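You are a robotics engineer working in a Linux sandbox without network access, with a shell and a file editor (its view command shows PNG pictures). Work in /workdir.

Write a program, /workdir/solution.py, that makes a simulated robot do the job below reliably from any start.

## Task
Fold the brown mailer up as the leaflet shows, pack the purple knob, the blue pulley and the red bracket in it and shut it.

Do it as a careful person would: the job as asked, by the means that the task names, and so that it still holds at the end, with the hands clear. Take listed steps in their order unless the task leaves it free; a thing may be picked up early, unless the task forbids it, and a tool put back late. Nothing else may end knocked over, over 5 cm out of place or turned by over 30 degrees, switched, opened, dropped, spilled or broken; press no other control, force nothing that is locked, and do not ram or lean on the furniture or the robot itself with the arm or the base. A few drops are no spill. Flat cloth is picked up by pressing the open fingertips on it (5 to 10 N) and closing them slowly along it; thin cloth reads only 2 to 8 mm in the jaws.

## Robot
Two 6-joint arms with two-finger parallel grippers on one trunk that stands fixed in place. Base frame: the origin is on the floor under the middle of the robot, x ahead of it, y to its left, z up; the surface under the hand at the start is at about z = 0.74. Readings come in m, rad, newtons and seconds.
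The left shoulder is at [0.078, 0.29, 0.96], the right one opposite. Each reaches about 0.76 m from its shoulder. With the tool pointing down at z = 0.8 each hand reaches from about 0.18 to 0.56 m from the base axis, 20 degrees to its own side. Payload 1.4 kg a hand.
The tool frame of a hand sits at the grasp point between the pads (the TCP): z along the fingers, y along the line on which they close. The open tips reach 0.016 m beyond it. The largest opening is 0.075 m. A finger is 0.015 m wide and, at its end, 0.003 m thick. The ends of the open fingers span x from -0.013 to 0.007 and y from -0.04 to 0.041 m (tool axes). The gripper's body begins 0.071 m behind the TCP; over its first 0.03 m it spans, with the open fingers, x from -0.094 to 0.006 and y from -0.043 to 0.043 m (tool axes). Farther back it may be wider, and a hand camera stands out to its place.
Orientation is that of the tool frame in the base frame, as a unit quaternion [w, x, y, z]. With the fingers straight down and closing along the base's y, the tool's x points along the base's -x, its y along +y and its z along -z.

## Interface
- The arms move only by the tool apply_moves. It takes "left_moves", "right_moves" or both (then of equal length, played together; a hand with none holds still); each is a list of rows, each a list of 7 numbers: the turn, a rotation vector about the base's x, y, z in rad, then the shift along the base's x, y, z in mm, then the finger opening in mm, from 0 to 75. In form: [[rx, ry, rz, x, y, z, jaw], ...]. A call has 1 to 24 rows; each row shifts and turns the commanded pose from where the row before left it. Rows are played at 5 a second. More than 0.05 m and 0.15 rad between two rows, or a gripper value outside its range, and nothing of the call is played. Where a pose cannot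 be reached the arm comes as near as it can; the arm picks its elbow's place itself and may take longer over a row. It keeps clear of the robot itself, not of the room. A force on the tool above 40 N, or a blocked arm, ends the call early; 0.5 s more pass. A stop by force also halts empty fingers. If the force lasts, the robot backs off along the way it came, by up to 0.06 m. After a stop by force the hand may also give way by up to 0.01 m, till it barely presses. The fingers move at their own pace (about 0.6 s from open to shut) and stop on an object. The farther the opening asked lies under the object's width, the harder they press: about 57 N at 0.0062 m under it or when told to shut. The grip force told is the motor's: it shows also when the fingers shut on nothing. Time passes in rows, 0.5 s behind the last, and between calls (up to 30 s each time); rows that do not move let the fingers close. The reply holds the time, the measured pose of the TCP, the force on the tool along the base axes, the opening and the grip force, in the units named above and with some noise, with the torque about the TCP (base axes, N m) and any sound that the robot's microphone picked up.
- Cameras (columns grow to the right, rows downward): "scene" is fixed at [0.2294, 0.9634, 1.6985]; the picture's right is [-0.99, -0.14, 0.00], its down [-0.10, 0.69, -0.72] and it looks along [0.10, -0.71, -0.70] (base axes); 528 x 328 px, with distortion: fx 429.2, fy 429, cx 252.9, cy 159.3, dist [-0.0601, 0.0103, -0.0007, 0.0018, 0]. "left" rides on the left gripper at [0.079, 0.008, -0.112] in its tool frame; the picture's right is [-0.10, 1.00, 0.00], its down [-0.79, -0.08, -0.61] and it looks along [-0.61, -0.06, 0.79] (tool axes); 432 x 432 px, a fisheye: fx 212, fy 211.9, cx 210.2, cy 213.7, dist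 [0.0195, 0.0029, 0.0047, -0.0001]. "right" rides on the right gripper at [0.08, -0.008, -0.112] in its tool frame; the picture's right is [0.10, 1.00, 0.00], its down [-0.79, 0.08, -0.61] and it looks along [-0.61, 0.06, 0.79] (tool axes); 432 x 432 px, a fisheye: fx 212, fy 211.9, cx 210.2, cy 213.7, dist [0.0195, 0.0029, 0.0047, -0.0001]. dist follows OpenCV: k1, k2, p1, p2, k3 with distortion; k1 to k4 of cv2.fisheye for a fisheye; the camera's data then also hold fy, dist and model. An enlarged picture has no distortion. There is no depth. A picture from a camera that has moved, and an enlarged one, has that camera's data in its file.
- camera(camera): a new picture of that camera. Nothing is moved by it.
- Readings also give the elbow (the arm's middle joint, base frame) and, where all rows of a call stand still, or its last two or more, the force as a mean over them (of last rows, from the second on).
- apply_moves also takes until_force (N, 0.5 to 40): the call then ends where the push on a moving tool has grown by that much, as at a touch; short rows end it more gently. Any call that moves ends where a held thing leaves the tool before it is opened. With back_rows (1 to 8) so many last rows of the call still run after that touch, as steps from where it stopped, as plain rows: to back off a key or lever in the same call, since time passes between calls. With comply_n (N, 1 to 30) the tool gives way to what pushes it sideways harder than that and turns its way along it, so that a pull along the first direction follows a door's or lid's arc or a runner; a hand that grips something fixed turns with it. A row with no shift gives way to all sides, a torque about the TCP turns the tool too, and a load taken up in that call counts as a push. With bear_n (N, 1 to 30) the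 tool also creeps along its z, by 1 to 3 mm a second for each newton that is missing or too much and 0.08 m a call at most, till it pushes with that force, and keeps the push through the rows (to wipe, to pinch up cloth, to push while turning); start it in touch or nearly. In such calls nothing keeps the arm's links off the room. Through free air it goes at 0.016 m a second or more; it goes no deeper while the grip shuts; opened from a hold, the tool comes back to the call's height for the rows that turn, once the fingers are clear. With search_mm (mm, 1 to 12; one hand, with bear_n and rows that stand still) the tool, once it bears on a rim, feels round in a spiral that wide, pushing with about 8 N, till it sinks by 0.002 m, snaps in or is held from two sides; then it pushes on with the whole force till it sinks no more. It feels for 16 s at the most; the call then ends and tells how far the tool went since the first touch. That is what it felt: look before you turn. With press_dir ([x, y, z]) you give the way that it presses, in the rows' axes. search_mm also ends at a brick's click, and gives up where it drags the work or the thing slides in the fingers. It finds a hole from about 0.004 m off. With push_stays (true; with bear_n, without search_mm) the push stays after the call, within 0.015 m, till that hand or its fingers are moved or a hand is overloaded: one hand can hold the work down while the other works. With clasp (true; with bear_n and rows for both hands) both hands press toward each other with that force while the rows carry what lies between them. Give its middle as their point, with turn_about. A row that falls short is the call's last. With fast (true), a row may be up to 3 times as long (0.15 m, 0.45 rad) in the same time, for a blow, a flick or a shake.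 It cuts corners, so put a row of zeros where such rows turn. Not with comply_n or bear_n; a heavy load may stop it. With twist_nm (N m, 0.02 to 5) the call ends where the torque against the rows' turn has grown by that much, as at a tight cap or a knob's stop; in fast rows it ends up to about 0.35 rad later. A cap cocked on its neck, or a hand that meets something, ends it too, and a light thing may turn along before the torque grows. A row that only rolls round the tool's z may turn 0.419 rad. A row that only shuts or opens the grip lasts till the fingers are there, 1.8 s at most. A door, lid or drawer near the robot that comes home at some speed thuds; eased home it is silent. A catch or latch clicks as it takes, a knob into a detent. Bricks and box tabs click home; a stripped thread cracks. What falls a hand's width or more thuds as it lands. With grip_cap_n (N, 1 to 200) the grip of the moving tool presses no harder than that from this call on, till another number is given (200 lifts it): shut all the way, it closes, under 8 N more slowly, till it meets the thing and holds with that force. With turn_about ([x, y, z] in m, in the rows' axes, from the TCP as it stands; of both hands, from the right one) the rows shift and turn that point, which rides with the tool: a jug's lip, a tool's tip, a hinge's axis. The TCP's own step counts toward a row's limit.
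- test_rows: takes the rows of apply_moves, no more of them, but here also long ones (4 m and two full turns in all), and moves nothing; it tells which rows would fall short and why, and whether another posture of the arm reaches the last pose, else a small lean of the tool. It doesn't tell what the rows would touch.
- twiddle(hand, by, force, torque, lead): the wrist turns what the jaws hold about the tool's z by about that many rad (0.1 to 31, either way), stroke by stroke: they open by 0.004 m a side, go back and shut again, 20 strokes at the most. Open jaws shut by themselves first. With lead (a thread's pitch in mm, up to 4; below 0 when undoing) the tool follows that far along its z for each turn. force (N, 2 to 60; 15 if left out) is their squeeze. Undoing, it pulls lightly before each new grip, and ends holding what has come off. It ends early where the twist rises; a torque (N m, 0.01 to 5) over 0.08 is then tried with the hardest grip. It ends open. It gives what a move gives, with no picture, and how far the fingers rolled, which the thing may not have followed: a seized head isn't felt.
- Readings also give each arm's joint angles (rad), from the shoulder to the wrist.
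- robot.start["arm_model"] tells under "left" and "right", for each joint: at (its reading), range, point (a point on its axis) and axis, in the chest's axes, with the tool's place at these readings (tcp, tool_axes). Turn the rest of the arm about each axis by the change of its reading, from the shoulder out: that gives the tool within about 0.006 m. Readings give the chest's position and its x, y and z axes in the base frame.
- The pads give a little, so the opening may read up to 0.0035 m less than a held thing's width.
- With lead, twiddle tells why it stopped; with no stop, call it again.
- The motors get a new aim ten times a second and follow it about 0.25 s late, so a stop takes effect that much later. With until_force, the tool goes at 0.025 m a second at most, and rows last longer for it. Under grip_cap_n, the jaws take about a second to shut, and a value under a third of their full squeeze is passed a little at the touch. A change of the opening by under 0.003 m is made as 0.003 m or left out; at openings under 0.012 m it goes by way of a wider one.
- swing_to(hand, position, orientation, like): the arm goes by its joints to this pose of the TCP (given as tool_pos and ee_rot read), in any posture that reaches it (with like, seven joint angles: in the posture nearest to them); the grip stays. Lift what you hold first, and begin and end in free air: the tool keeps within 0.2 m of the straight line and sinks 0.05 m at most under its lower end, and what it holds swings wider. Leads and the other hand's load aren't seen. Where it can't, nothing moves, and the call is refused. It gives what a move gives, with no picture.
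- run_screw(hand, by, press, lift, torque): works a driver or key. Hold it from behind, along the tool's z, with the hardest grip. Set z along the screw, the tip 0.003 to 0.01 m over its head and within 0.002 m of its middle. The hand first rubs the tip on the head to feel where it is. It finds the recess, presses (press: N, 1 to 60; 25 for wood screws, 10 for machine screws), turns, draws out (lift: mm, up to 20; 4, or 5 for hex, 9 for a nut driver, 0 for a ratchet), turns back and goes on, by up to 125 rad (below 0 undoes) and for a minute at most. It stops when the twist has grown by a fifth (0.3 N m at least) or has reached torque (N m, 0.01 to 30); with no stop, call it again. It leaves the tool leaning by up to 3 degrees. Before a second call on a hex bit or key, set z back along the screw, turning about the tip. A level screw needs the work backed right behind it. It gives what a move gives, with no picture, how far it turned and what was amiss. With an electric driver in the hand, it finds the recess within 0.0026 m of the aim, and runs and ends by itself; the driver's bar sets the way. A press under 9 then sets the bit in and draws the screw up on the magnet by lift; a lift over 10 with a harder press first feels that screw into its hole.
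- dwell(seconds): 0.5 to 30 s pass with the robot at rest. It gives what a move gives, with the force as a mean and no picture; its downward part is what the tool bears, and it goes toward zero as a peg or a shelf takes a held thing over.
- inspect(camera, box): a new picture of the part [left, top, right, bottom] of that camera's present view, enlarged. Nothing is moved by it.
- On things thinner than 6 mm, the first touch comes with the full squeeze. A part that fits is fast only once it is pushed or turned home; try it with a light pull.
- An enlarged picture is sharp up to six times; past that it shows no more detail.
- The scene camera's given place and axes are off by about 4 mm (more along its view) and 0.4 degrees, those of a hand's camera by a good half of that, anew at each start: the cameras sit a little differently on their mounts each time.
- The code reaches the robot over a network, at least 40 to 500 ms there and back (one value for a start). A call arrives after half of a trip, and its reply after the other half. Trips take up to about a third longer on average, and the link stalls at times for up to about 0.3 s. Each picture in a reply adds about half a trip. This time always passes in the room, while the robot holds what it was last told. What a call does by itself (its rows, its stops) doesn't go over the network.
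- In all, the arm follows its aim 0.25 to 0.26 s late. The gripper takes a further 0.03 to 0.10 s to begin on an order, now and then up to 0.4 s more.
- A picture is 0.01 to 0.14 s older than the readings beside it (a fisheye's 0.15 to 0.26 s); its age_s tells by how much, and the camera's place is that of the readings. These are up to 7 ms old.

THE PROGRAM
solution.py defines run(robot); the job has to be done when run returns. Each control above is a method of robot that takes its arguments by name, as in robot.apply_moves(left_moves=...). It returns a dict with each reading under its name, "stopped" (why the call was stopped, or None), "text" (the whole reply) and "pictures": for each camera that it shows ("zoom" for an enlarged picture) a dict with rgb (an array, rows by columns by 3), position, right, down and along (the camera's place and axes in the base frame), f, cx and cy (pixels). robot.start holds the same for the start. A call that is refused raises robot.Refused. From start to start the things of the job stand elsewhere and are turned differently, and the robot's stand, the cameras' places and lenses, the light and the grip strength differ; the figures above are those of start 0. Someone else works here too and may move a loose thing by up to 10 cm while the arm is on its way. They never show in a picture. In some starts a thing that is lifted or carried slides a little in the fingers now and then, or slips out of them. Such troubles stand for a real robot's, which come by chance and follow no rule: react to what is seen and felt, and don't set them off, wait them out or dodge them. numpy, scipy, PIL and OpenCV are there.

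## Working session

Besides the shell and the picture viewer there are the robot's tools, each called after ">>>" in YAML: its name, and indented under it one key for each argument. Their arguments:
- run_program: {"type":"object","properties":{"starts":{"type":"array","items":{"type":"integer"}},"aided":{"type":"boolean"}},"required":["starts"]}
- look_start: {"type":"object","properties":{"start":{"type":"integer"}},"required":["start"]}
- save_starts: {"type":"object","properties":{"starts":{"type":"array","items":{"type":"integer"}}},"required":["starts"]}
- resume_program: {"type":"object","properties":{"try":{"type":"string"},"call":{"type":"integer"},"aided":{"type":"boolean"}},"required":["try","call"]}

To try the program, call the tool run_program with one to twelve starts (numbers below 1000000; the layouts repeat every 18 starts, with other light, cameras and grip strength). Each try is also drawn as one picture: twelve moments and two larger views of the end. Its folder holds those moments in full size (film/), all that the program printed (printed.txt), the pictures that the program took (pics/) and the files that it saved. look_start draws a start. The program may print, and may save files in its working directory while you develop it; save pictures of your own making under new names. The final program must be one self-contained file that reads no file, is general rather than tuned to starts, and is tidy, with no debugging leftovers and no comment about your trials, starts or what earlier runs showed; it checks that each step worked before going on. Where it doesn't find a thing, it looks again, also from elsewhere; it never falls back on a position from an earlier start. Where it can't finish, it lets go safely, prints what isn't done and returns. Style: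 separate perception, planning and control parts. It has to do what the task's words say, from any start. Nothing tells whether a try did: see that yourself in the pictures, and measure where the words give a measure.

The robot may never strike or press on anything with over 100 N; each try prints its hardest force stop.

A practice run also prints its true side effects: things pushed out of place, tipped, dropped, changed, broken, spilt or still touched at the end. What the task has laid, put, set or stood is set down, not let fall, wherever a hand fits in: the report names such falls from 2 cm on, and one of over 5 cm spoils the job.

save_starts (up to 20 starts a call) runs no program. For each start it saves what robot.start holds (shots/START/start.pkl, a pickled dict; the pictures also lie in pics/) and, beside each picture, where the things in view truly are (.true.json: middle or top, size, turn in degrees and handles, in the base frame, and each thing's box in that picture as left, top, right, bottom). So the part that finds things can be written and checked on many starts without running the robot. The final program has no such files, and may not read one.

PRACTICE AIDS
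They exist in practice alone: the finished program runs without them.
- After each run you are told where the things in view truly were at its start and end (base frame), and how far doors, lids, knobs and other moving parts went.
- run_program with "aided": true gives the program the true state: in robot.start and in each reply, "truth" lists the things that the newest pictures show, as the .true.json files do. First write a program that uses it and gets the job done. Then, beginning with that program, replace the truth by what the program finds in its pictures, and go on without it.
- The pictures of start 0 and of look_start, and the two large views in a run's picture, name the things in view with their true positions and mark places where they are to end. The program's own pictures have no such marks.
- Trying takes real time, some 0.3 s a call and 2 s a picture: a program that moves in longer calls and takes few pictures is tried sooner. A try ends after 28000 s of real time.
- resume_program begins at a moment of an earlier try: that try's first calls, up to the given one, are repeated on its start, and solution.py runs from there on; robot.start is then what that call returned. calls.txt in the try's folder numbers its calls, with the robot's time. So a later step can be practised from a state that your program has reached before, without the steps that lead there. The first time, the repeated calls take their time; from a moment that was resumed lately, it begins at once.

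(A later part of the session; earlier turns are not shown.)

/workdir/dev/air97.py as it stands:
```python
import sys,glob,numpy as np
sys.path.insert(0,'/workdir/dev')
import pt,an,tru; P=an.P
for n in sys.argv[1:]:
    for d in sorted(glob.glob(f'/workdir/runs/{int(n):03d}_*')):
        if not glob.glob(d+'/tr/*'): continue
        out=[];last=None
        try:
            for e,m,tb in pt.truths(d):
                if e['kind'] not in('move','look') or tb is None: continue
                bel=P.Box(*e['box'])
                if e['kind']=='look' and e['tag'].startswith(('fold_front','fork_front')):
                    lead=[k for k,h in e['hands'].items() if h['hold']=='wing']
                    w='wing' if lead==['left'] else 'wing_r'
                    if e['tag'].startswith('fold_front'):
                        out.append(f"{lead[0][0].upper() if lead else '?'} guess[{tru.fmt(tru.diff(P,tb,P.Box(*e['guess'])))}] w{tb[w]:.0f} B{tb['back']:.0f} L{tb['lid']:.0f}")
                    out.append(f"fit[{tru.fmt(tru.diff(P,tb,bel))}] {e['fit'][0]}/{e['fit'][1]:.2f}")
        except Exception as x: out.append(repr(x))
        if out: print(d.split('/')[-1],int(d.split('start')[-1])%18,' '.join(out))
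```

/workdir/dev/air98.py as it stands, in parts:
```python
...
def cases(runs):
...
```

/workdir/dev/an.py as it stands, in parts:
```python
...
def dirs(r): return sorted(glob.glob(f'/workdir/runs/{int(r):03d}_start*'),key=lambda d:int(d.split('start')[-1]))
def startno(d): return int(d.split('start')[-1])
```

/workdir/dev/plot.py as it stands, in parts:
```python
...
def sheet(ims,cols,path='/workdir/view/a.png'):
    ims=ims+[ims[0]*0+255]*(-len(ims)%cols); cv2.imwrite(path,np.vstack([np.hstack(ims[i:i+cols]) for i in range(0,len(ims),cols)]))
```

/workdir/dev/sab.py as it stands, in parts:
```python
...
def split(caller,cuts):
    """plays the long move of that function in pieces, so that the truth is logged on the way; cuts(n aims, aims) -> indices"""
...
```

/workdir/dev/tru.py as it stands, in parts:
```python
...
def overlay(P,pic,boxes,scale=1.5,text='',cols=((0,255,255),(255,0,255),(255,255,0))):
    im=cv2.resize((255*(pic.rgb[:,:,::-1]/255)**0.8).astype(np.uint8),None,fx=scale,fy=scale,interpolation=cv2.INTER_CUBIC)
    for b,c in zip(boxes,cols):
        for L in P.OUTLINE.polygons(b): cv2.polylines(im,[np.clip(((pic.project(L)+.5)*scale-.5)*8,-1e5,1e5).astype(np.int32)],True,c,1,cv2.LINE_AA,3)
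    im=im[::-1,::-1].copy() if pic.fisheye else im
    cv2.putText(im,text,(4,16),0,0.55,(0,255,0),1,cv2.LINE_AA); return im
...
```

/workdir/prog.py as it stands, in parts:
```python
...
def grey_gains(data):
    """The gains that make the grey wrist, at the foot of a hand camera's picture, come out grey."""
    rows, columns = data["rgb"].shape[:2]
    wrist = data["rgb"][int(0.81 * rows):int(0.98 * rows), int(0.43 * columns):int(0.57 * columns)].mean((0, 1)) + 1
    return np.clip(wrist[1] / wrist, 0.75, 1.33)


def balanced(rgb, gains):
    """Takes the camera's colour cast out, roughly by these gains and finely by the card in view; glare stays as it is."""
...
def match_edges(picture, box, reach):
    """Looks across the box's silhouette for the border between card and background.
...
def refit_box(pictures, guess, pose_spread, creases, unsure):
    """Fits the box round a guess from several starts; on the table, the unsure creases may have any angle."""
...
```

```bash
cd /workdir && cat src/7_steps.py | sed -n 1,230p
```

```text
# ======================================================================================
# The steps of the job
# ======================================================================================


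class LongWalls:
    """One hand steers the lid by a wing; the other holds the floor, creases the back wall and takes the front wall."""

    LIFT = 120

    def __init__(self, bench, hand, place):
        self.bench, self.hand, self.helper, self.place = bench, hand, bench.other(hand), place
        self.grip = WingGrip(hand)

    def steer(self, back, wing=0, lid=0, twist=30, frame=None, **options):
        return self.grip.aim(self.bench.box.pose if frame is None else frame, back, wing, twist, lid, **options)

    def take_wing(self):
        self.grip = WingGrip(self.hand)
        if self.bench.box["back"] < 25:
            self.pry_wing()
        else:
            self.pinch_raised_wing()
        self.bench.confirm_hold(self.hand, "wing", ONE_CARD)

    def pry_wing(self):
        """Pries the flat wing up by its edge, slips a finger under it and pinches it."""
        bench, hand, helper, grip = self.bench, self.hand, self.helper, self.grip
        before = bench.box.pose
        bench.move({hand: [bench.reach(hand).beside(grip.pry(before, 150, 100), (-45, 0, 0), 40)],
                    helper: [bench.reach(helper).beside(pressing_lid(helper, before)[0], (-15, 50, 80), 40)]}, wait=1)
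        bench.look(bench.hands)
        frame = bench.box.pose
        if not near(frame, before, 25, 10):
            raise Setback("the mailer has been moved")

        def edge(*spot, **options):
            return grip.pry(frame, *spot, **options)

        holding = pressing_lid(helper, frame)
        bench.move({hand: [edge(145, 15), edge(145, 0, step=8), edge(145, 0, down(5))], helper: holding}, back=0)
        if bench.box[hand.own("wing")] < 9:
            seat = [edge(138, 0, (0, -3, -5)), edge(135, 0, (0, -6, -5)), edge(135, 0, (0, -9, -4)), edge(135, 0, (0, -9.5, -3))]
            arc = [edge(WING_V - 1 + 49 * cosd(angle), 49 * sind(angle), (0, -9.5, 0), 4) for angle in (4, 10, 20, 31, 42)]
            aims = seat + arc + [edge(128, 33), edge(146, 30)]
            bench.move({hand: aims, helper: [holding[-1].but(push=holding[-1].push - 0.4 * aim.push * (1, 1, 0)) for aim in aims]},
                       **hand.own_folds(wing=17))
        pinch = grip.pinch(frame)
        bench.move({hand: [edge(148, 25), grip.fork(frame, 152, 25, step=30), grip.fork(frame, 144, 2), grip.fork(frame, 143, 2, down(2)),
                           grip.fork(frame, 130, 2, (0, -3, -1), 5), grip.fork(frame, 119, 7, (0, -2, 0), 5),
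                           pinch.but(jaw=8, step=5), pinch]}, wait=3, **hand.own_folds(wing=35))

    def pinch_raised_wing(self):
        bench, hand, box = self.bench, self.hand, self.bench.box
        astride = self.grip.raising(Room(bench.mat), [box.pose], box["back"], box[hand.own("wing")], box["lid"])[0].but(jaw=44)
        off = astride.backed_off(55)
        bench.move({hand: [bench.reach(hand).beside(off, (-30, 20, 50)), off, astride, astride.but(jaw=10), astride.but(jaw=0)]}, wait=3)

    def bring_to_place(self):
        """Raises the lid clear of what stands behind it and slides the mailer to where both hands reach it well."""
        bench, hand, helper, room = self.bench, self.hand, self.helper, Room(self.bench.mat)
        self.take_wing()
        start, on_floor = bench.box.pose, pressing_floor(helper, bench.box.pose)
        bench.move({helper: [helper.aim.eased(), bench.reach(helper).beside(helper.aim, (0, 0, 25))] + on_floor})
        top = highest_back(helper, start)
        rising = [self.grip.raising(room, [start], back)[0] for back in np.linspace(20, top, 6)
                  if back > min(bench.box["back"], top - 1)]
        carrying, wing = self.grip.raising(room, [blend(start, self.place, share) for share in (0, 0.5, 1)], 55, 20)
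        bench.move({hand: rising}, back=top - 6, lid=6, **hand.own_folds(wing=10))
        bench.driver.dwell(8)
        bench.move({hand: [self.grip.raising(room, [start], (top + 55) / 2)[0], carrying]},
                   wait=2, back=50, lid=5, **hand.own_folds(wing=wing))
        bench.move({helper: [on_floor[1], bench.reach(helper).beside(on_floor[1], (10, 50, 110))]})
        for _ in range(3):
            grip = inverse(bench.box.pose) @ hand.aim.pose
            way = [shift(z=3) @ blend(bench.box.pose, self.place, share) for share in (0.1, 0.5, 0.9)] + [self.place]
            bench.move({hand: [Aim(pose @ grip, step=12) for pose in way],
                        helper: [Reach(helper, self.place).pose(LOOKOUT, step=40)]}, wait=2, pose=self.place)
            bench.look([helper], SLIGHTLY_RAISED)
            bench.expect(laid_flat(bench.box.pose))
            if near(bench.box.pose, self.place, 15, 5):
                self.grip.refit(bench.box.pose, 55, wing)
                return
        raise Setback("the mailer does not follow the hand")

    def crease_back(self):
        """Card springs back by almost half, so the wall is folded right over and pressed."""
        bench, hand, helper = self.bench, self.hand, self.helper
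        reach = bench.reach(helper)
        turn = attitude(-30, -22, 25)
        on_floor = pressing(helper, bench.box.pose, -30, 0, turn, 17)
        bench.move({helper: [reach.tip((-50, 40, 100), turn)] + on_floor})
        bench.move({hand: [self.steer(75, 12, twist=25), self.steer(94, 4, push=down(3))]}, back=94, **hand.own_folds(wing=4))
        bench.move({hand: [self.steer(96, 4, push=down(6))],
                    helper: [on_floor[1], reach.tip((-42, 0, 22), turn), reach.tip((-70, 40, 60), turn),
                             reach.tip((-100, 190, 120), attitude(-40, -15, 30))]})
        turn = attitude(-55, 0, 22)
        bench.move({hand: [self.steer(back, 0, lid, push=down(6)) for back, lid in ((110, -2), (124, -4), (138, -6))],
                    helper: [reach.tip((-40, 240, 120), turn), reach.tip((45, 220, 90), turn)]},
                   back=133, **hand.own_folds(wing=0))

        def on_wall(back, force, gap=0):
            spot = transform(panel_pose("back", {"back": back}), [BACK_U + 49, 30, -gap]) + [4 * sind(back), 0, 0]
            return reach.tip(spot, turn, push=force * np.array([-sind(back + 6), 0, cosd(back + 6)]), step=30 if gap else 8)

        bench.move({helper: [reach.tip((42, 130, 70), turn), on_wall(135, 0, 16), on_wall(136, 3)]})
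        for back, force in ((141, 7), (145, 11), (149, 15), (153, 19)):
            bench.move({helper: [on_wall(back, force)], hand: [self.steer(back, -2, -6, push=(0.35 * force, 0, -4))]},
                       wait=6, back=back - 6)
        # Meanwhile the wing is bent back: if it stayed bent from the prying, it would catch the side flap.
        bench.move({hand: [self.steer(153, -22, -6).but(push=hand.aim.push)]})
        bench.driver.dwell(8)
        bench.move({hand: [self.steer(142, 0, -6, push=down(5))],
                    helper: [on_wall(146, 0), on_wall(140, 0, 25), reach.tip((36, 130, 70), turn), reach.tip((30, 230, 100), turn)]},
                   back=136, lid=-3, back_ear=-24, back_ear_r=-24)
        bench.move({hand: [self.steer(125, 0, -4, push=down(4)), self.steer(105, 0, -3, push=down(2)), self.steer(90, 2, -1)],
                    helper: [reach.tip((-60, 250, 160), turn)]}, back=90)
        bench.look_out([helper])
        self.grip.refit(bench.box.pose, 90, 2)

    def fold_front(self):
        """The flat front wall can only be taken in the air; both hands fold it up as they set the mailer down."""
        bench, hand, helper = self.bench, self.hand, self.helper
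        if not hand.hold:
            self.take_wing()
        start = bench.box.pose
        air = shift(-10, 15 * hand.side, self.LIFT) @ self.place @ make_pose(rot_z(18 * hand.side))
        lifted = self.steer(60, 8, frame=air, step=20)
        # The mailer's weight bends the wing back and the back wall farther up.
        hanging = shift(z=-8) @ lifted.pose @ inverse(self.steer(73, -10, frame=np.eye(4)).pose)
        bench.move({hand: [self.steer(78, 5, frame=shift(z=20) @ start), self.steer(69, 7, frame=shift(z=50) @ start), lifted],
                    helper: [Reach(helper, air).pose(viewing((-170, 270, 150), (0, 0, 40)), 46, step=40)]},
                   wait=2, pose=hanging, back=73, **hand.own_folds(wing=-10))
        bench.look([helper], IN_THE_AIR)
        level = self.fork_front()
        grip = FrontGrip(helper)
        offset, steering, folding = inverse(air) @ level, [], []
        for share in np.r_[np.linspace(0, 1, 15)[1:-2], np.linspace(0.89, 1, 5)]:
            frame = blend(air, shift(z=self.LIFT) @ self.place, ramp(share, 0.3, 0.9))
            frame = shift(z=-self.LIFT * ramp(share, 0.3, 1)) @ frame
            steering.append(self.steer(60 + 24 * share, 8 - 5 * share, frame=frame, step=40))
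            frame = frame @ blend(offset, np.eye(4), min(1, 1.5 * share)) @ tilt(26 * (1 - share))
            folding.append(grip.aim(frame, np.interp(share, [0, 0.3, 0.8], [14, 50, 90]), step=40))
        bench.move({hand: steering, helper: folding}, pose=self.place, back=84, front=90)
        # In lightly shut jaws the card can turn, so that the floor comes to lie flat.
        bench.move({hand: [self.steer(84, -10, push=down(3))], helper: [folding[-1].but(push=down(7))]},
                   wait=8, grip=8, **hand.own_folds(wing=0))
        bench.release(hand)

    def fork_front(self):
        """Takes the front wall between the open jaws; returns the mailer's frame without its tilt."""
        bench, helper = self.bench, self.helper
        turn = square_attitude(-90, -50, 22)

        def frames():
            level = bench.box.pose @ tilt(-np.degrees(np.arcsin(-bench.box.pose[2, 0])))
            return level, transform(inverse(level) @ bench.box.panel("front"), [-120, FrontGrip.SPOT * helper.side, CARD / 2])

        def fork(ahead, up, step=30):
            level, edge = frames()
            tip = [edge[0] + ahead, FrontGrip.SPOT, edge[2] + up]
            return Reach(helper, level).pose(make_pose(turn, tip - turn @ PAD_MIDDLE), 46, step=step)

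        bench.move({helper: [fork(-45, 60), fork(-25, 25)]})
        with suppress(Setback):  # this nearer look only refines the last one
            bench.look([helper], IN_THE_AIR)
        level, seated = frames()[0], fork(28, 0, 10)
        pinch = FrontGrip(helper).aim(level @ tilt(26), 14)
        bench.move({helper: [fork(-16, 2), seated]})
        bench.move({helper: [seated.towards(pinch, 0.7).but(jaw=40), pinch.but(jaw=12), pinch]},
                   wait=3, pose=level @ tilt(26), back=84, front=14)
        bench.confirm_hold(helper, "front wall", ONE_CARD)
        return level


class SideWall:
    """One hand folds in the ears of its side, rolls the side flap over them and locks its tabs in the floor.

    A subclass says how the other hand holds the mailer meanwhile.
    """

    # An ear's angle, and the tool's attitude at that angle.
    EAR_ATTITUDES = {"front_ear": ((-15, 0, -2, 16), (55, 0, -17, 18), (152, 0, -22, 21)),
                     "back_ear": ((-65, 10, 6, 44), (-15, 10, -4, 44), (30, 25, -12, 44), (90, 68, -22, 41), (152, 68, -33, 41))}

    def __init__(self, bench, hand, place):
        self.bench, self.hand, self.helper, self.place = bench, hand, bench.other(hand), place
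        self.clicks_before_rolling = None

    def fold(self):
        """Goes on from the state that the pictures show."""
        self.hold_mailer()
        if self.clicks_before_rolling is None:
            self.fold_ears()
            self.lift_flap()
            self.fold_ears()
        if self.angle("outer") < 80:
            self.square_walls()
            self.roll()
        else:
            self.bench.move({self.hand: [self.astride(100, 130, 44), self.astride(88, 72, 44)]})
        self.lock()

    def angle(self, crease):
        return self.bench.box[self.hand.own(crease)]

    def walls(self):
        return {crease: self.bench.box[crease] for crease in ("front", "back", "lid")}

    def fold_ear(self, ear, approach, retreat, farthest, seconds):
        """Folds an ear far over and holds it there, so that it springs back to a right angle."""
        bench, hand, reach = self.bench, self.hand, self.bench.reach(self.hand)
        keys = np.array(self.EAR_ATTITUDES[ear], float)
        spot = (np.sign(PANELS[ear].outline[0, 0]) * (BACK_U + 30), WALL_V + 42)

        def push(angle, force=1.5):
            folds = {**self.walls(), ear: angle}
            tool = behind(ear, folds, spot, attitude(*(np.interp(angle, keys[:, 0], keys[:, k]) for k in (1, 2, 3))))
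            return reach.pose(tool, push=force * panel_pose(ear, folds)[:3, 2])

        start = min(self.angle(ear), 0)
        first, last = push(start - 20, 0), push(100, 0)
        bench.move({hand: [reach.beside(first, offset) for offset in approach] + [first]})
        angles = np.linspace(start, farthest, 10)
        bench.move({hand: [push(angle) for angle in angles]})
        if hand.is_off_aim():
            way_back = [push(angle, 0) for angle in angles[::-1]] + [first] + [reach.beside(first, offset) for offset in approach[::-1]]
            bench.move({hand: way_back}, **hand.own_folds(**{ear: start}))
            return
        bench.expect(**hand.own_folds(**{ear: farthest}))
```

```bash
cd /workdir && cat src/9_job.py; cat dev/tru.py; cat dev/har.py; python3 dev/air97.py 97
```

```text
# ======================================================================================
# The job
# ======================================================================================


class Job:
    """Does the steps in their order and tries a step again after a setback."""

    ATTEMPTS = 4

    def __init__(self, robot):
        self.bench = Bench(robot)
        self.layout = self.porter = self.long_walls = self.side_walls = self.lid = None
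        self.done = 0

    def steps(self):
        return [("finding the mailer and the parts", self.survey), ("making room", self.make_room),
                ("folding the back wall", self.back_wall), ("folding the front wall", self.front_wall),
                ("folding the first side", self.first_side), ("folding the second side", self.second_side),
                ("packing the parts", self.pack), ("shutting the lid", self.shut)]

    def survey(self):
        survey = Survey(self.bench)
        survey.calibrate()
        survey.find_parts()

    def plan(self):
        bench = self.bench
        self.layout = Layout(bench.hands, bench.mat, bench.box.pose)
        self.porter = Porter(bench, self.layout)
        self.long_walls = LongWalls(bench, self.layout.leader, self.layout.first)
        self.side_walls = (FirstSideWall(bench, self.layout.leader, self.layout.first),
                           SecondSideWall(bench, self.layout.follower, self.layout.second))
        self.lid = Lid(bench, self.layout.leader)

    def make_room(self):
        bench = self.bench
        if self.porter:
            self.porter.find_dropped()
        self.plan()
        bench.move({hand: [Reach(hand, self.layout.packing).tip((-30, 230, 150), attitude(0, -20), step=40)] for hand in bench.hands})
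        self.porter.clear_the_way()

    def back_wall(self):
        if self.bench.box["back"] < 25 and not near(self.bench.box.pose, self.layout.start, 25, 10):
            self.make_room()
        self.long_walls.bring_to_place()
        self.long_walls.crease_back()

    def front_wall(self):
        self.long_walls.fold_front()

    def first_side(self):
        self.side_walls[0].fold()
        self.bench.settle(front=90, back=89)
        self.bench.settled.remove("lid")

    def second_side(self):
        self.side_walls[1].fold()

    def set_straight(self):
        """Slides the box to where it is packed and shut, unless it stands there."""
        bench, hand = self.bench, self.layout.leader
        if hand.hold or not near(bench.box.pose, self.layout.packing, 25, 7):
            slide_by_wall(bench, hand, self.layout.packing)
            bench.release(hand)

    def pack(self):
        self.set_straight()
        self.bench.look_out(self.bench.hands)
        self.porter.pack_all()

    def shut(self):
        if all(self.bench.box[flap] < 25 for flap in ("lid", "tuck", "wing", "wing_r")):
            self.set_straight()
        self.lid.close()

    def recover(self):
        """Sets down what is held, takes both hands out of the way and looks at the mailer anew."""
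        try:
            self.bench.withdraw()
            if self.done:
                self.bench.take_stock()
        except Exception as trouble:
            print(f"While recovering: {trouble}")

    def attempt(self, name, step):
        """Whatever ends a step early, a setback, a refused call or a failed computation, the hands let go safely."""
        for _ in range(self.ATTEMPTS):
            try:
                step()
                return True
            except Exception as trouble:
                print(f"While {name}: {trouble}")
                self.recover()
        return False

    def run(self):
        steps = self.steps()
        while self.done < len(steps) and self.attempt(*steps[self.done]):
            self.done += 1
        if self.done < len(steps):
            print("Not done:", "; ".join(name for name, _ in steps[self.done:]))


def run(robot):
    Job(robot).run()
"""truth helpers for the new program"""
import numpy as np, cv2, sys
from scipy.optimize import least_squares
np.set_printoptions(precision=1,suppress=True,linewidth=200)
NAMES={'front':'front wall','back':'back wall','lid':'lid','tuck':'tuck flap'}; PIV={'front':(-61.5,0),'back':(61.5,0),'lid':(119,0),'tuck':(238.6,0)}
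for n,w,s in (('','left',1),('_r','right',-1)):
    NAMES.update({'back_ear'+n:w+' back ear','front_ear'+n:w+' front ear','outer'+n:w+' outer wall','top'+n:w+' wall top','inner'+n:w+' inner wall','wing'+n:w+' lid wing'})
    PIV.update({'back_ear'+n:(91,95*s),'front_ear'+n:(-91.3,95*s),'outer'+n:(0,98.3*s),'top'+n:(0,156.4*s),'inner'+n:(0,163*s),'wing'+n:(177,87*s)})
def flat_box(P,t): return P.on_table(1000*t['centre'][0],1000*t['centre'][1],(t['yaw']+180)%180-90)
def true_box(P,truth,fresh):
    T={k:truth['brown mailer '+v] for k,v in NAMES.items() if 'brown mailer '+v in fresh}
    A={k:truth['brown mailer '+v]['now'] for k,v in NAMES.items() if 'brown mailer '+v in truth}; free=[k for k in ('front','back','lid') if k not in T]
    m=truth['brown mailer']; B0=flat_box(P,m)
    def un(x): return P.Box(B0@P.make_pose(P.rotation(x[3:6]/200),x[:3]),{**A,**{k:A.get(k,0)+x[6+i] for i,k in enumerate(free)}})
    def res(x):
        b=un(x); r=[P.transform(b.pose,[0,0,1.4])-1000*np.array(m['centre'])] if 'brown mailer' in fresh else []
        for k,t in T.items():
            F=b.panel(k); r.append(P.transform(F,[*PIV[k],1.4])-1000*np.array(t['pivot'])); r.append(60*(F[:3,:3]@P.PANELS[k].axis-t['axis']))
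        return np.r_[np.ravel(r),x[6:]*0.02,x[:6]*0.002]
    return un(least_squares(res,np.zeros(6+len(free)),method='lm' if len(T)>2 else 'trf').x)
def diff(P,a,b):
    """a relative to b, in b's frame"""
    D=P.inverse(b.pose)@a.pose; return np.r_[D[:3,3],np.degrees(P.rotation_vector(D))]
def fmt(v): return ','.join(f'{x:.0f}' for x in v).replace('-0','0')
def overlay(P,pic,boxes,scale=1.5,text='',cols=((0,255,255),(255,0,255),(255,255,0))):
    im=cv2.resize((255*(pic.rgb[:,:,::-1]/255)**0.8).astype(np.uint8),None,fx=scale,fy=scale,interpolation=cv2.INTER_CUBIC)
    for b,c in zip(boxes,cols):
        for L in P.OUTLINE.polygons(b): cv2.polylines(im,[np.clip(((pic.project(L)+.5)*scale-.5)*8,-1e5,1e5).astype(np.int32)],True,c,1,cv2.LINE_AA,3)
    im=im[::-1,::-1].copy() if pic.fisheye else im
    cv2.putText(im,text,(4,16),0,0.55,(0,255,0),1,cv2.LINE_AA); return im
def sheet(ims,cols,path='/workdir/view/a.png'):
    h,w=max(i.shape[0] for i in ims),max(i.shape[1] for i in ims); ims=[np.pad(i,((0,h-i.shape[0]),(0,w-i.shape[1]),(0,0))) for i in ims]
    while len(ims)%cols: ims.append(ims[0]*0)
    cv2.imwrite(path,np.vstack([np.hstack(ims[i:i+cols]) for i in range(0,len(ims),cols)]))
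def start_truth(s):
    import json
    return {t['name']:t for c in ['scene','left','right'] for t in json.load(open(f'/workdir/shots/{s}/pics/000_{c}.true.json'))['things']}
"""dev harness: runs prog.py's Job with a trace and checkpoints"""
import sys,os,pickle,time,traceback,numpy as np
sys.path[:0]=['/workdir','/workdir/dev']
import prog as P
TRACE=[]; S=dict(calls=0,t=0,chunk=0,truth=None,reply=None)
class Spy:
    def __init__(s,robot): s._r=robot; s.start=robot.start; s.Refused=robot.Refused
    def __getattr__(s,name):
        f=getattr(s._r,name)
        def call(**kw):
            S['calls']+=1; n=S['calls']
            if n<=S.get('upto',0):
                name0,kw0,r=pickle.load(open(f"{S['from']}/rec/{n:04d}.pkl",'rb'))
                assert name0==name,(n,name0,name)
                for k in kw:
                    if k.endswith('_moves') and name=='apply_moves' and (np.shape(kw[k])!=np.shape(kw0.get(k)) or np.abs(np.subtract(kw[k],kw0[k])).max()>0.3): print('replay differs at',n,where())
                kw=kw0
                if isinstance(r,str): record(n,name,kw,r); raise s.Refused(r)
            else:
                try: r=f(**kw)
                except s.Refused as e: record(n,name,kw,str(e)); note(name,'REFUSED',e); raise
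            record(n,name,kw,r)
            if 't' in r: S['t']=r['t']; S['reply']=r
            if 'truth' in r: S['truth']=r['truth']
            if name=='camera': TRACE.append(dict(kind='raw',call=S['calls'],camera=kw['camera'],data=r['pictures'][kw['camera']],truth=r.get('truth')))
            if name!='camera' and (r.get('stopped') or r.get('heard') or 'fall short' in r['text']):
                note(name,'stop',r.get('stopped'),'heard',r.get('heard'),r['text'][:400] if name=='test_rows' else '')
            return r
        return call
def record(n,name,kw,r):
    os.makedirs('rec',exist_ok=True)
    pickle.dump((name,kw,r if name=='camera' or isinstance(r,str) else {k:v for k,v in r.items() if k!='pictures'}),open(f'rec/{n:04d}.pkl','wb'))
def where():
    f=sys._getframe(2)
    while f.f_code.co_name in('move','bend','release','look_out','look','_look','_move'): f=f.f_back
    return f'{f.f_code.co_name}:{f.f_lineno}'
def note(*a): TRACE.append(dict(kind='note',call=S['calls'],t=S['t'],text=' '.join(map(str,a))))
def snap(kind,tag,b,**kw):
    r=S['reply'] or {}
    TRACE.append(dict(kind=kind,tag=tag,call=S['calls'],t=S['t'],cpu=time.process_time(),box=(b.box.pose,dict(b.box.folds)),parts=dict(b.parts),truth=S['truth'],
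        hands={h.name:dict(tool=h.tool(),aim=h.aim.pose,jaw=h.aim.jaw,push=h.aim.push,width=h.width,hold=h.hold and h.hold.thing,joints=h.joints,camera=h.arm.camera(h.joints),force=r.get(h.name+'_wrist_force')) for h in b.hands},**kw))
_move0,_look0=P.Bench.move,P.Bench.look
def _move(b,aims,*a,**k):
    tag=where()
    try: _move0(b,aims,*a,**k)
    finally: snap('move',tag,b,moved=[h.name for h in aims])
def _look(b,hands,*a,**k):
    tag=where(); guess=(b.box.pose,dict(b.box.folds))
    try: return _look0(b,hands,*a,**k)
    finally: snap('look',tag,b,guess=guess,eyes=[h.name for h in hands],fit=S.pop('fit',None))
_refit0=P.refit_box
def _refit(*a,**k):
    s=_refit0(*a,**k); f=(s.hits,s.agreement,a[2],{k:12 if k in a[4] else 5 for k in a[3]}); S['fit']=max(f,S.get('fit',f),key=lambda t:t[0]*t[1]); return s
P.Bench.move,P.Bench.look,P.refit_box=_move,_look,_refit
def flush():
    if TRACE: os.makedirs('tr',exist_ok=True); pickle.dump(TRACE,open(f"tr/{S['calls']:04d}.pkl",'wb')); TRACE.clear()
def checkpoint(job,name):
    d=job.bench.driver; r=d.robot; d.robot=None; os.makedirs('ck',exist_ok=True)
    pickle.dump((job,S['calls']),open(f"ck/{S['calls']:04d}_{name}.pkl",'wb')); d.robot=r; flush()
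def go(robot,ck=None,until=None,fix=None,attempts=None,at=None):
    """at=(RUN,START,CALL): replay from the last checkpoint before CALL with recorded replies, then go on live"""
    spy=Spy(robot)
    import glob,shutil
    if at:
        d=glob.glob(f'/workdir/runs/{at[0]:03d}_*start{at[1]}')[0]; S['from']=d; S['upto']=at[2]
        c=max(x for x in glob.glob(d+'/ck/*.pkl') if int(os.path.basename(x)[:4])<=at[2]); ck=c[len('/workdir/runs/'):]
        os.makedirs('ck',exist_ok=True); shutil.copy(c,'ck/')
    if ck:
        job,S['calls']=pickle.load(open(glob.glob(f'/workdir/runs/{ck}*')[0],'rb')); job.bench.driver.robot=spy
        if fix: fix(job)
    else: job=P.Job(spy)
    if attempts: P.Job.ATTEMPTS=attempts
    attempt0,recover0=P.Job.attempt,P.Job.recover
    class Halt(Exception): pass
    def attempt(self,name,step):
        ok=attempt0(self,name,step); note('STEP',name,ok); snap('step',name,self.bench)
        if ok:
            self.done+=1; checkpoint(self,step.__name__); self.done-=1
        if step.__name__==until: raise Halt
        return ok
    def recover(self):
        note('SETBACK',repr(sys.exc_info()[1])); flush(); return recover0(self)
    P.Job.attempt,P.Job.recover=attempt,recover
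    try: job.run()
    except Halt: pass
    except Exception: note('CRASH',traceback.format_exc()); print(traceback.format_exc()[-500:])
    finally: flush(); print('t',S['t'],'calls',S['calls'],'cpu',round(time.process_time()))
097_start10815 15 R guess[1,5,5,1,0,2] w-8 B74 L-1 fit[0,-1,-1,0,-1,1] 91/0.97 fit[-1,2,-2,0,-1,2] 142/0.93
097_start1812 12 R guess[-3,1,4,1,-1,0] w-9 B73 L-1 fit[-5,-4,-1,0,-1,0] 100/0.79 fit[-6,-1,0,0,-1,0] 93/0.81
097_start1815 15 R guess[4,-4,9,4,-1,1] w-7 B73 L-1 fit[8,-10,-1,0,-1,0] 106/0.98 fit[7,-6,-1,0,-1,1] 139/0.95
097_start308 2 R guess[2,2,2,1,-1,-2] w-11 B73 L-1 fit[3,-6,-4,0,-2,0] 88/0.81 fit[-3,-4,-1,0,-1,0] 74/0.67
097_start310 4 R guess[-23,6,-2,0,-2,-2] w-11 B72 L-1 fit[-24,1,-6,0,0,-1] 102/0.78 fit[-27,5,-3,0,-1,-1] 93/0.76
097_start495030 12 R guess[-14,6,3,0,-1,1] w-9 B72 L-1 fit[-12,6,0,0,-1,0] 101/0.80 fit[-13,9,1,0,-1,0] 103/0.80
097_start5415 15 R guess[13,1,6,1,0,0] w-9 B74 L-1 fit[14,-4,2,0,-1,0] 154/0.96 fit[18,-1,0,0,-1,0] 161/0.95
097_start698523 15 R guess[8,5,6,-1,1,2] w-8 B75 L-1 fit[13,3,1,-1,-1,2] 113/0.97 fit[7,6,3,-1,-1,2] 141/0.95
097_start7215 15 R guess[3,10,4,2,-1,2] w-8 B74 L-1 fit[7,3,1,0,-2,2] 143/0.98 fit[5,6,0,0,-1,2] 154/0.94
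097_start795244 4 R guess[-6,8,0,0,-1,-4] w-14 B73 L-1 fit[-13,0,-3,0,-1,0] 97/0.80 fit[-19,4,-1,0,0,0] 60/0.72
097_start9015 15 R guess[5,10,5,2,-1,0] w-8 B73 L-1 fit[5,10,5,2,-1,0] 41/1.00 R guess[5,21,23,10,0,-1] w-7 B73 L-1 fit[5,21,23,10,0,-1] 30/0.86 R guess[4,19,23,9,-1,-1] w-7 B73 L-1 fit[4,19,23,9,-1,-1] 30/0.97 R guess[7,32,39,14,0,-2] w-7 B73 L-1 fit[7,32,39,14,0,-2] 29/0.31
```

View /workdir/runs/097_start9015/film.png

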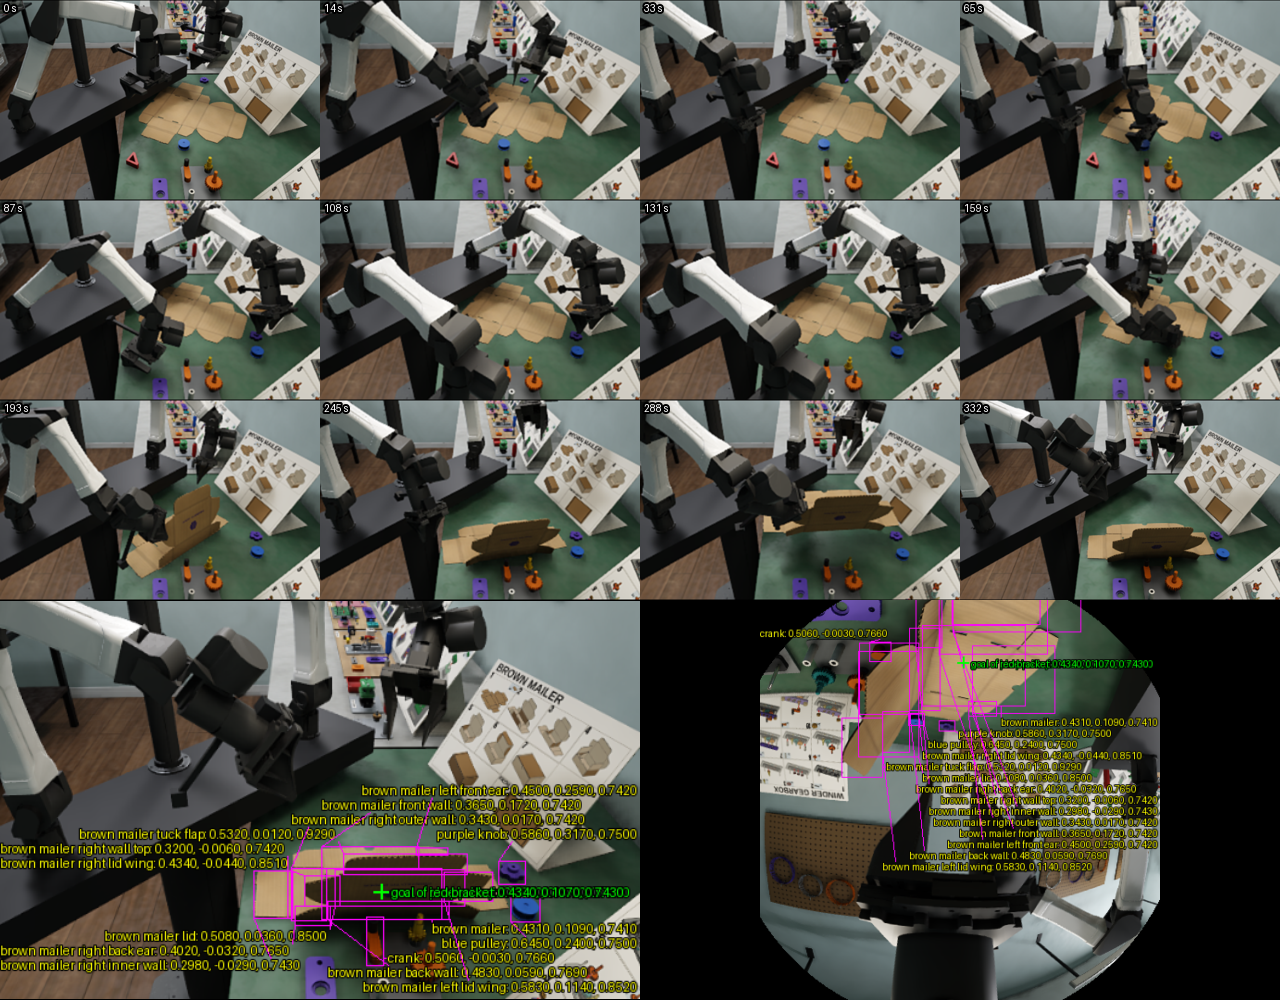

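```bash
cd /workdir && cat > dev/air100.py <<'E'
import sys,numpy as np,cv2
sys.path.insert(0,'/workdir/dev')
import air98,tru; P=air98.P
ims=[]
for name,lead,pic,guess,tb,e,k in air98.cases(['97']):
    if not (name.endswith('9015') and k<2 or name.endswith('7215')): continue
    cr=[c for c in P.PANELS if c in guess.folds]
    s=P.refit_box([pic],guess,P.IN_THE_AIR,cr,['back','wing_r'])
    im=tru.overlay(P,pic,[tb,s.box],1.1,f'{name} {k} {s.hits}/{s.agreement:.2f}')
    m=np.dstack([pic.background-pic.mat,pic.mat,pic.card])*200
    m=cv2.resize(m.clip(0,255).astype(np.uint8),None,fx=1.1,fy=1.1)
    ch,pts,found,across,missed=P.match_edges(pic,s.box,3)
    for f in found: cv2.circle(m,tuple(np.int32(f*1.1)),2,(255,255,255),-1)
    ims+=[im,m[::-1,::-1].copy()]
    print(name,k,P.grey_gains({'rgb':pic.rgb}))
ims=ims[0::2]+ims[1::2]
tru.sheet(ims,len(ims)//2)
E
python3 dev/air100.py
```

```text
097_start7215 0 [0.9 1.  1.1]
097_start9015 0 [1.  1.  1.1]
097_start9015 1 [1.  1.  1.1]
```

View /workdir/view/a.png

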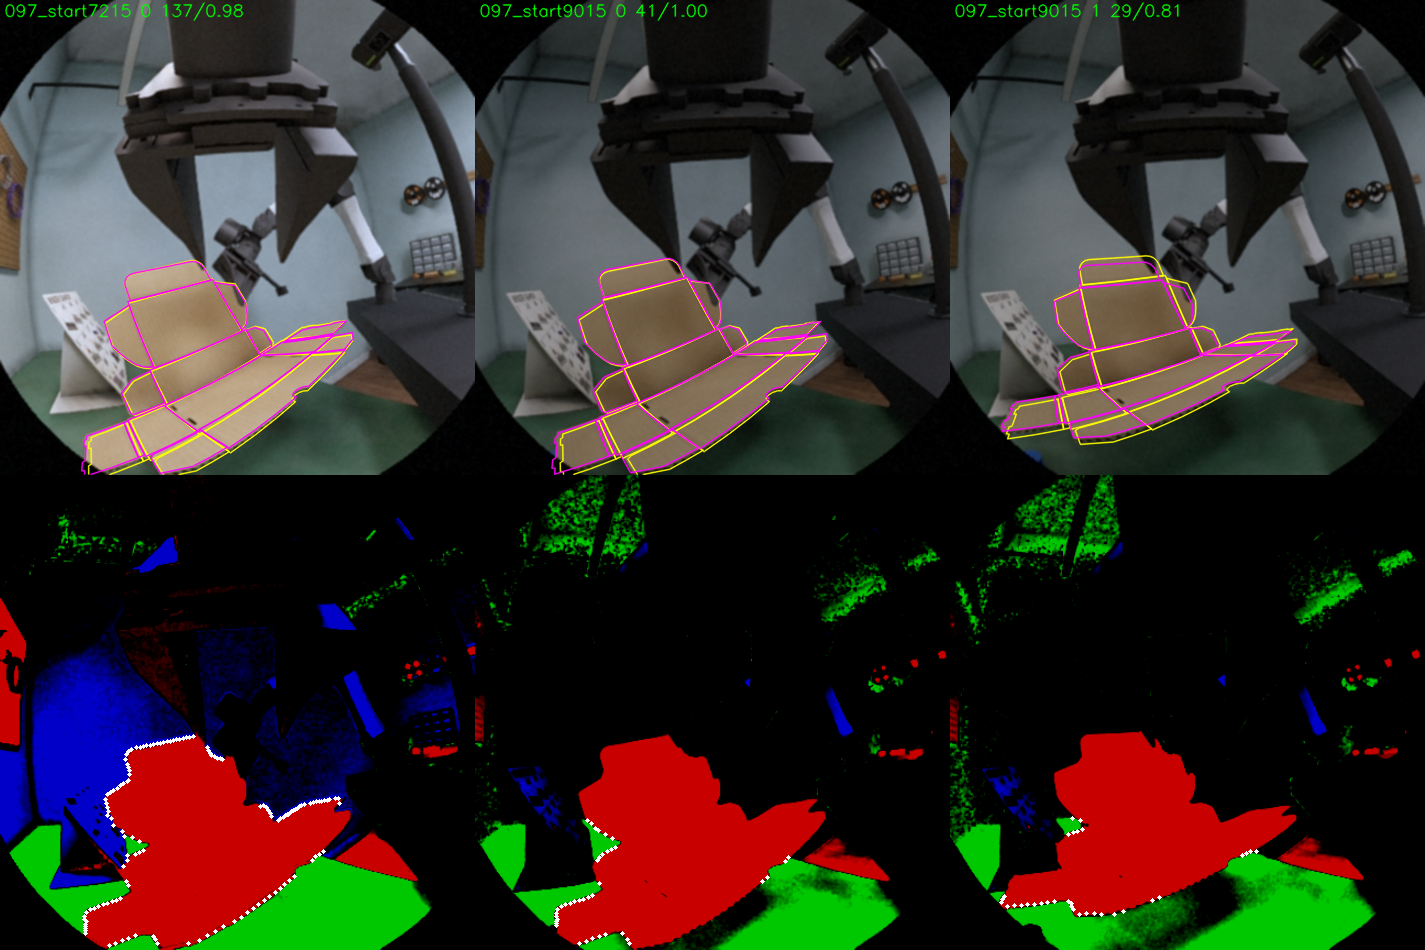

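```bash
cd /workdir && ls -t dev | head -60; cat dev/pt.py | head -70; cat dev/an.py | head -40; nproc; free -g; for n in $(seq 60 97); do d=$(ls -d runs/0${n}_* 2>/dev/null | wc -l); t=$(ls -d runs/0${n}_*/tr 2>/dev/null | wc -l); echo -n "$n:$d/$t "; done
```

```text
air100.py
pry100.py
pry99.py
air98.py
air97.py
three.py
validated_091.py
prog_091.py
prog_dark.py
surveyeval.py
closeeval.py
closeups.py
k298.py
stub088.py
__pycache__
trouble.py
sheet86b.py
sheet86.py
validated_086.py
prog_086.py
forces.py
dryall.py
dry2.py
prog_085.py
sdsup.py
retrace.py
stub_084.py
prog_084.py
har.py
sab.py
prog_083.py
cal3.py
hands.py
leads2.py
leads.py
t12c.py
prog_081.py
bel.py
j5.py
t12b.py
t12.py
tags.py
places.py
exp_lid.py
lids.py
prog_076.py
pc.py
l15.py
lk.py
moved.py
ears.py
cands.py
sv.py
cast.py
svp.py
plan.py
fx.py
jumps.py
brk.py
gp.py
"""print a trace: pt.py RUN START [from_call] [to_call] [creases,comma]"""
import sys,numpy as np
sys.path.insert(0,'/workdir/dev')
import an,tru; P=an.P
SHORT={'front':'F','back':'B','lid':'L','tuck':'T','wing':'w','wing_r':'wR','outer':'o','outer_r':'oR','top':'t','top_r':'tR','inner':'i','inner_r':'iR','front_ear':'fe','front_ear_r':'feR','back_ear':'be','back_ear_r':'beR'}
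def truths(d,tr=None):
    """yield (entry, merged truth, true box)"""
    merged={}
    for e in (tr or an.trace(d)):
        tb=None
        if e.get('truth'):
            fresh={t['name']:t for t in e['truth']}; merged={**merged,**fresh}
            if e['kind']!='raw' and 'brown mailer' in merged:
                try: tb=tru.true_box(P,merged,fresh)
                except Exception as x: tb=None
        yield e,merged,tb
def show(d,a=0,b=9999,only=None):
    last={}
    for e,m,tb in truths(d):
        if not a<=e['call']<=b: continue
        if e['kind']=='note': print('   #',e['call'],e['text'][:230]); continue
        if e['kind']=='raw': continue
        bel=P.Box(*e['box']); s=f"{e['call']} {e['t']:.0f}s {'LOOK ' if e['kind']=='look' else ''}{e['tag']}"
        if tb is not None:
            s+=f" T({tb.pose[0,3]:.0f},{tb.pose[1,3]:.0f},{P.heading(tb.pose):.0f}) d[{tru.fmt(tru.diff(P,tb,bel))}]"
            for k in SHORT:
                v=tb[k]
                if (only and SHORT[k] in only) or abs(v-last.get(k,0))>2.5 or (e['kind']=='look' and abs(v-bel[k])>5):
                    s+=f" {SHORT[k]}{v:.0f}"+(f"/{bel[k]:.0f}" if abs(v-bel[k])>3 else ''); last[k]=v
        if e['kind']=='look' and e['fit']: s+=f" fit {e['fit'][0]} {e['fit'][1]:.2f}"
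        if e['kind']=='move':
            for n,h in e['hands'].items():
                if n in e['moved'] or h['hold']:
                    er=P.transform(h['tool'],[0,0,16])-P.transform(h['aim'],[0,0,16]); rot=np.degrees(np.linalg.norm(P.turn_between(h['tool'],h['aim'])))
                    s+=f" |{n[0].upper()} e{tru.fmt(bel.pose[:3,:3].T@er)} r{rot:.0f} w{h['width']:.1f}"
        print(s)
if __name__=='__main__':
    A=sys.argv; show(an.rundir(A[1],A[2]),int(A[3]) if len(A)>3 else 0,int(A[4]) if len(A)>4 else 9999,A[5].split(',') if len(A)>5 else None)
"""trace analysis"""
import sys,glob,pickle,numpy as np,cv2
sys.path[:0]=['/workdir','/workdir/dev']
import prog as P, tru
def rundir(r,s): return glob.glob(f'/workdir/runs/{int(r):03d}_start{s}')[0]
def trace(d): return [e for f in sorted(glob.glob(d+'/tr/*.pkl')) for e in pickle.load(open(f,'rb'))]
def ck(d,name): return pickle.load(open(glob.glob(d+f'/ck/*_{name}.pkl')[0],'rb'))[0]
def dirs(r): return sorted(glob.glob(f'/workdir/runs/{int(r):03d}_start*'),key=lambda d:int(d.split('start')[-1]))
def startno(d): return int(d.split('start')[-1])
2
               total        used        free      shared  buff/cache   available
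Mem:               3           0           3           0           0           3
Swap:              0           0           0
60:1/0 61:12/12 62:6/6 63:6/6 64:6/6 65:10/10 66:12/12 67:12/12 68:12/12 69:0/0 70:0/0 71:0/0 72:0/0 73:12/12 74:0/0 75:1/0 76:12/12 77:1/1 78:1/0 79:1/0 80:1/0 81:12/12 82:1/0 83:12/12 84:12/12 85:12/12 86:12/0 87:12/0 88:12/12 89:1/1 90:1/1 91:12/0 92:6/6 93:12/0 94:2/2 95:1/0 96:1/0 97:11/11 
```

```bash
cd /workdir && grep -n "def picture" -A22 src/4_control.py; grep -n "def scene_picture" -A10 src/4_control.py; grep -n "background\|\.card\b\|evidence" src/*.py
```

```text
196:    def picture(self, hand):
197-        """A picture from a hand's camera, at the camera's true pose."""
198-        return Picture(self.robot.camera(camera=hand.name)["pictures"][hand.name], hand.arm.camera(hand.joints), hand.gains)
199-
200-    def scene_picture(self):
201-        return Picture(self.robot.camera(camera="scene")["pictures"]["scene"])
202-
203-    @staticmethod
204-    def _paths(aims, wait):
205-        counts = {hand: [start.rows_to(goal) for start, goal in zip([hand.aim] + goals, goals)]
206-                  for hand, goals in aims.items()}
207-        if len({len(goals) for goals in aims.values()}) == 1:
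208-            counts = dict.fromkeys(aims, np.max(list(counts.values()), 0))
209-        paths = {hand: [start.towards(goal, (row + 1) / count)
210-                        for start, goal, count in zip([hand.aim] + goals, goals, counts[hand]) for row in range(count)]
211-                 for hand, goals in aims.items()}
212-        length = max(map(len, paths.values())) + wait
213-        return {hand: path + path[-1:] * (length - len(path)) for hand, path in paths.items()}
214-
215-    def _plan(self, orders, start):
216-        """Each hand's rows and poses for one call. Where the leads would seem to be out of reach, the pushes are eased."""
217-        for _ in range(5):
218-            plans = {hand: hand.rows(sequence[start:start + ROWS_PER_CALL]) for hand, sequence in orders.items()}
200:    def scene_picture(self):
201-        return Picture(self.robot.camera(camera="scene")["pictures"]["scene"])
202-
203-    @staticmethod
204-    def _paths(aims, wait):
205-        counts = {hand: [start.rows_to(goal) for start, goal in zip([hand.aim] + goals, goals)]
206-                  for hand, goals in aims.items()}
207-        if len({len(goals) for goals in aims.values()}) == 1:
208-            counts = dict.fromkeys(aims, np.max(list(counts.values()), 0))
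209-        paths = {hand: [start.towards(goal, (row + 1) / count)
210-                        for start, goal, count in zip([hand.aim] + goals, goals, counts[hand]) for row in range(count)]
src/3_perception.py:51:        self.card = np.maximum(self.coloured(7, 26, 0.24) * ramp(self.value, 28, 40), glaring_card)
src/3_perception.py:54:        self.background = np.maximum(self.mat, pale)
src/3_perception.py:55:        self.evidence = cv2.resize(self.card - self.background, None, fx=0.25, fy=0.25, interpolation=cv2.INTER_AREA)
src/3_perception.py:110:        ground = np.maximum(self.mat, self.card)
src/3_perception.py:158:    """Looks across the box's silhouette for the border between card and background.
src/3_perception.py:181:    card, background, rgb = (strip(image, offsets, rim) for image in (picture.card, picture.background, picture.rgb))
src/3_perception.py:187:    inside = (window(card, -16, -3).max(0) > 0.6) & (window(background, -9, -4).mean(0) < 0.35)
src/3_perception.py:188:    outside = window(background, 4, 9).mean(0) > 0.55
src/3_perception.py:195:    plain = np.maximum(card.mean(1), background.mean(1)) > 0.85
src/3_perception.py:235:    """How much more card than background these polygons cover, in blocks of 4 by 4 pixels."""
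src/3_perception.py:236:    return sum(float(np.sum(picture.evidence * picture.cover(polygons, 0.25))) for picture in pictures)
```

```bash
cd /workdir && cat > dev/expo.py <<'E'
"""brightness of card / wrist / fingers in all recorded hand pictures"""
import sys,glob,json,numpy as np,cv2,pickle
sys.path.insert(0,'/workdir/dev')
import an; P=an.P
rows=[]
for n in (76,81,83,84,85,86,87,88,91,92,93,97):
    for d in an.dirs(n):
        for f in sorted(glob.glob(d+'/pics/*_left.png')+glob.glob(d+'/pics/*_right.png')):
            rgb=cv2.imread(f)[:,:,::-1]
            g=P.grey_gains({'rgb':rgb}); b=P.balanced(cv2.GaussianBlur(rgb.astype(np.float32),(0,0),0.7),g)
            h,s,v=cv2.split(cv2.cvtColor(b,cv2.COLOR_RGB2HSV))
            card=(np.abs(h-33)<12)&(s>0.24)&(v>35)
            cv=np.percentile(v[card],[50,75,90]) if card.sum()>1500 else [np.nan]*3
            wrist=np.percentile(v[350:423,186:246],[50,95])
            rows.append((n,an.startno(d),f.split('/')[-1][:-4],*cv,*wrist,card.sum()))
pickle.dump(rows,open('/tmp/expo.pkl','wb'))
import collections
by=collections.defaultdict(list)
for r in rows: by[(r[0],r[1],r[2].split('_')[1])].append(r[3:8])
M=np.array([np.nanmedian(v,0) for v in by.values()]); keys=list(by)
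print(len(rows),len(M)); print('per camera&start medians, percentiles 0,5,25,50,75,95,100')
print(np.percentile(M,[0,5,25,50,75,95,100],axis=0).T.round())
for i in np.argsort(M[:,1])[:14]: print(keys[i],M[i].round(), 'range of card p75',np.nanmin(np.array(by[keys[i]])[:,1]).round(),np.nanmax(np.array(by[keys[i]])[:,1]).round())
E
time python3 dev/expo.py
```

```text
4812 178
per camera&start medians, percentiles 0,5,25,50,75,95,100
[[ 72.  89. 111. 126. 142. 172. 196.]
 [ 95. 115. 134. 152. 168. 190. 223.]
 [110. 137. 157. 170. 183. 198. 253.]
 [  7.  11.  13.  16.  19.  26.  42.]
 [ 12.  19.  25.  30.  34.  45.  58.]]
(86, 84003, 'right') [ 72.  95. 115.   9.  15.] range of card p75 57.0 171.0
(93, 315519, 'right') [ 80. 104. 120.  11.  23.] range of card p75 77.0 174.0
(97, 9015, 'left') [ 89. 105. 110.   7.  12.] range of card p75 87.0 118.0
(85, 545883, 'right') [ 84. 110. 131.  14.  25.] range of card p75 75.0 204.0
(87, 19835, 'left') [ 91. 111. 137.  12.  23.] range of card p75 88.0 182.0
(88, 306, 'left') [ 99. 112. 134.  17.  31.] range of card p75 90.0 168.0
(93, 315519, 'left') [ 79. 112. 130.  15.  19.] range of card p75 69.0 167.0
(87, 839229, 'right') [ 86. 113. 135.  16.  27.] range of card p75 72.0 194.0
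(93, 900949, 'right') [ 95. 115. 142.  10.  20.] range of card p75 80.0 175.0
(87, 839229, 'left') [ 84. 116. 125.  17.  34.] range of card p75 78.0 150.0
(91, 698523, 'right') [ 89. 118. 144.  13.  25.] range of card p75 85.0 198.0
(88, 305, 'right') [103. 119. 144.  13.  24.] range of card p75 76.0 181.0
(85, 128148, 'right') [ 90. 121. 143.  10.  26.] range of card p75 76.0 176.0
(88, 306, 'right') [114. 122. 157.  11.  20.] range of card p75 78.0 189.0
real	1m28.998s
user	1m22.413s
sys	0m6.376s
```

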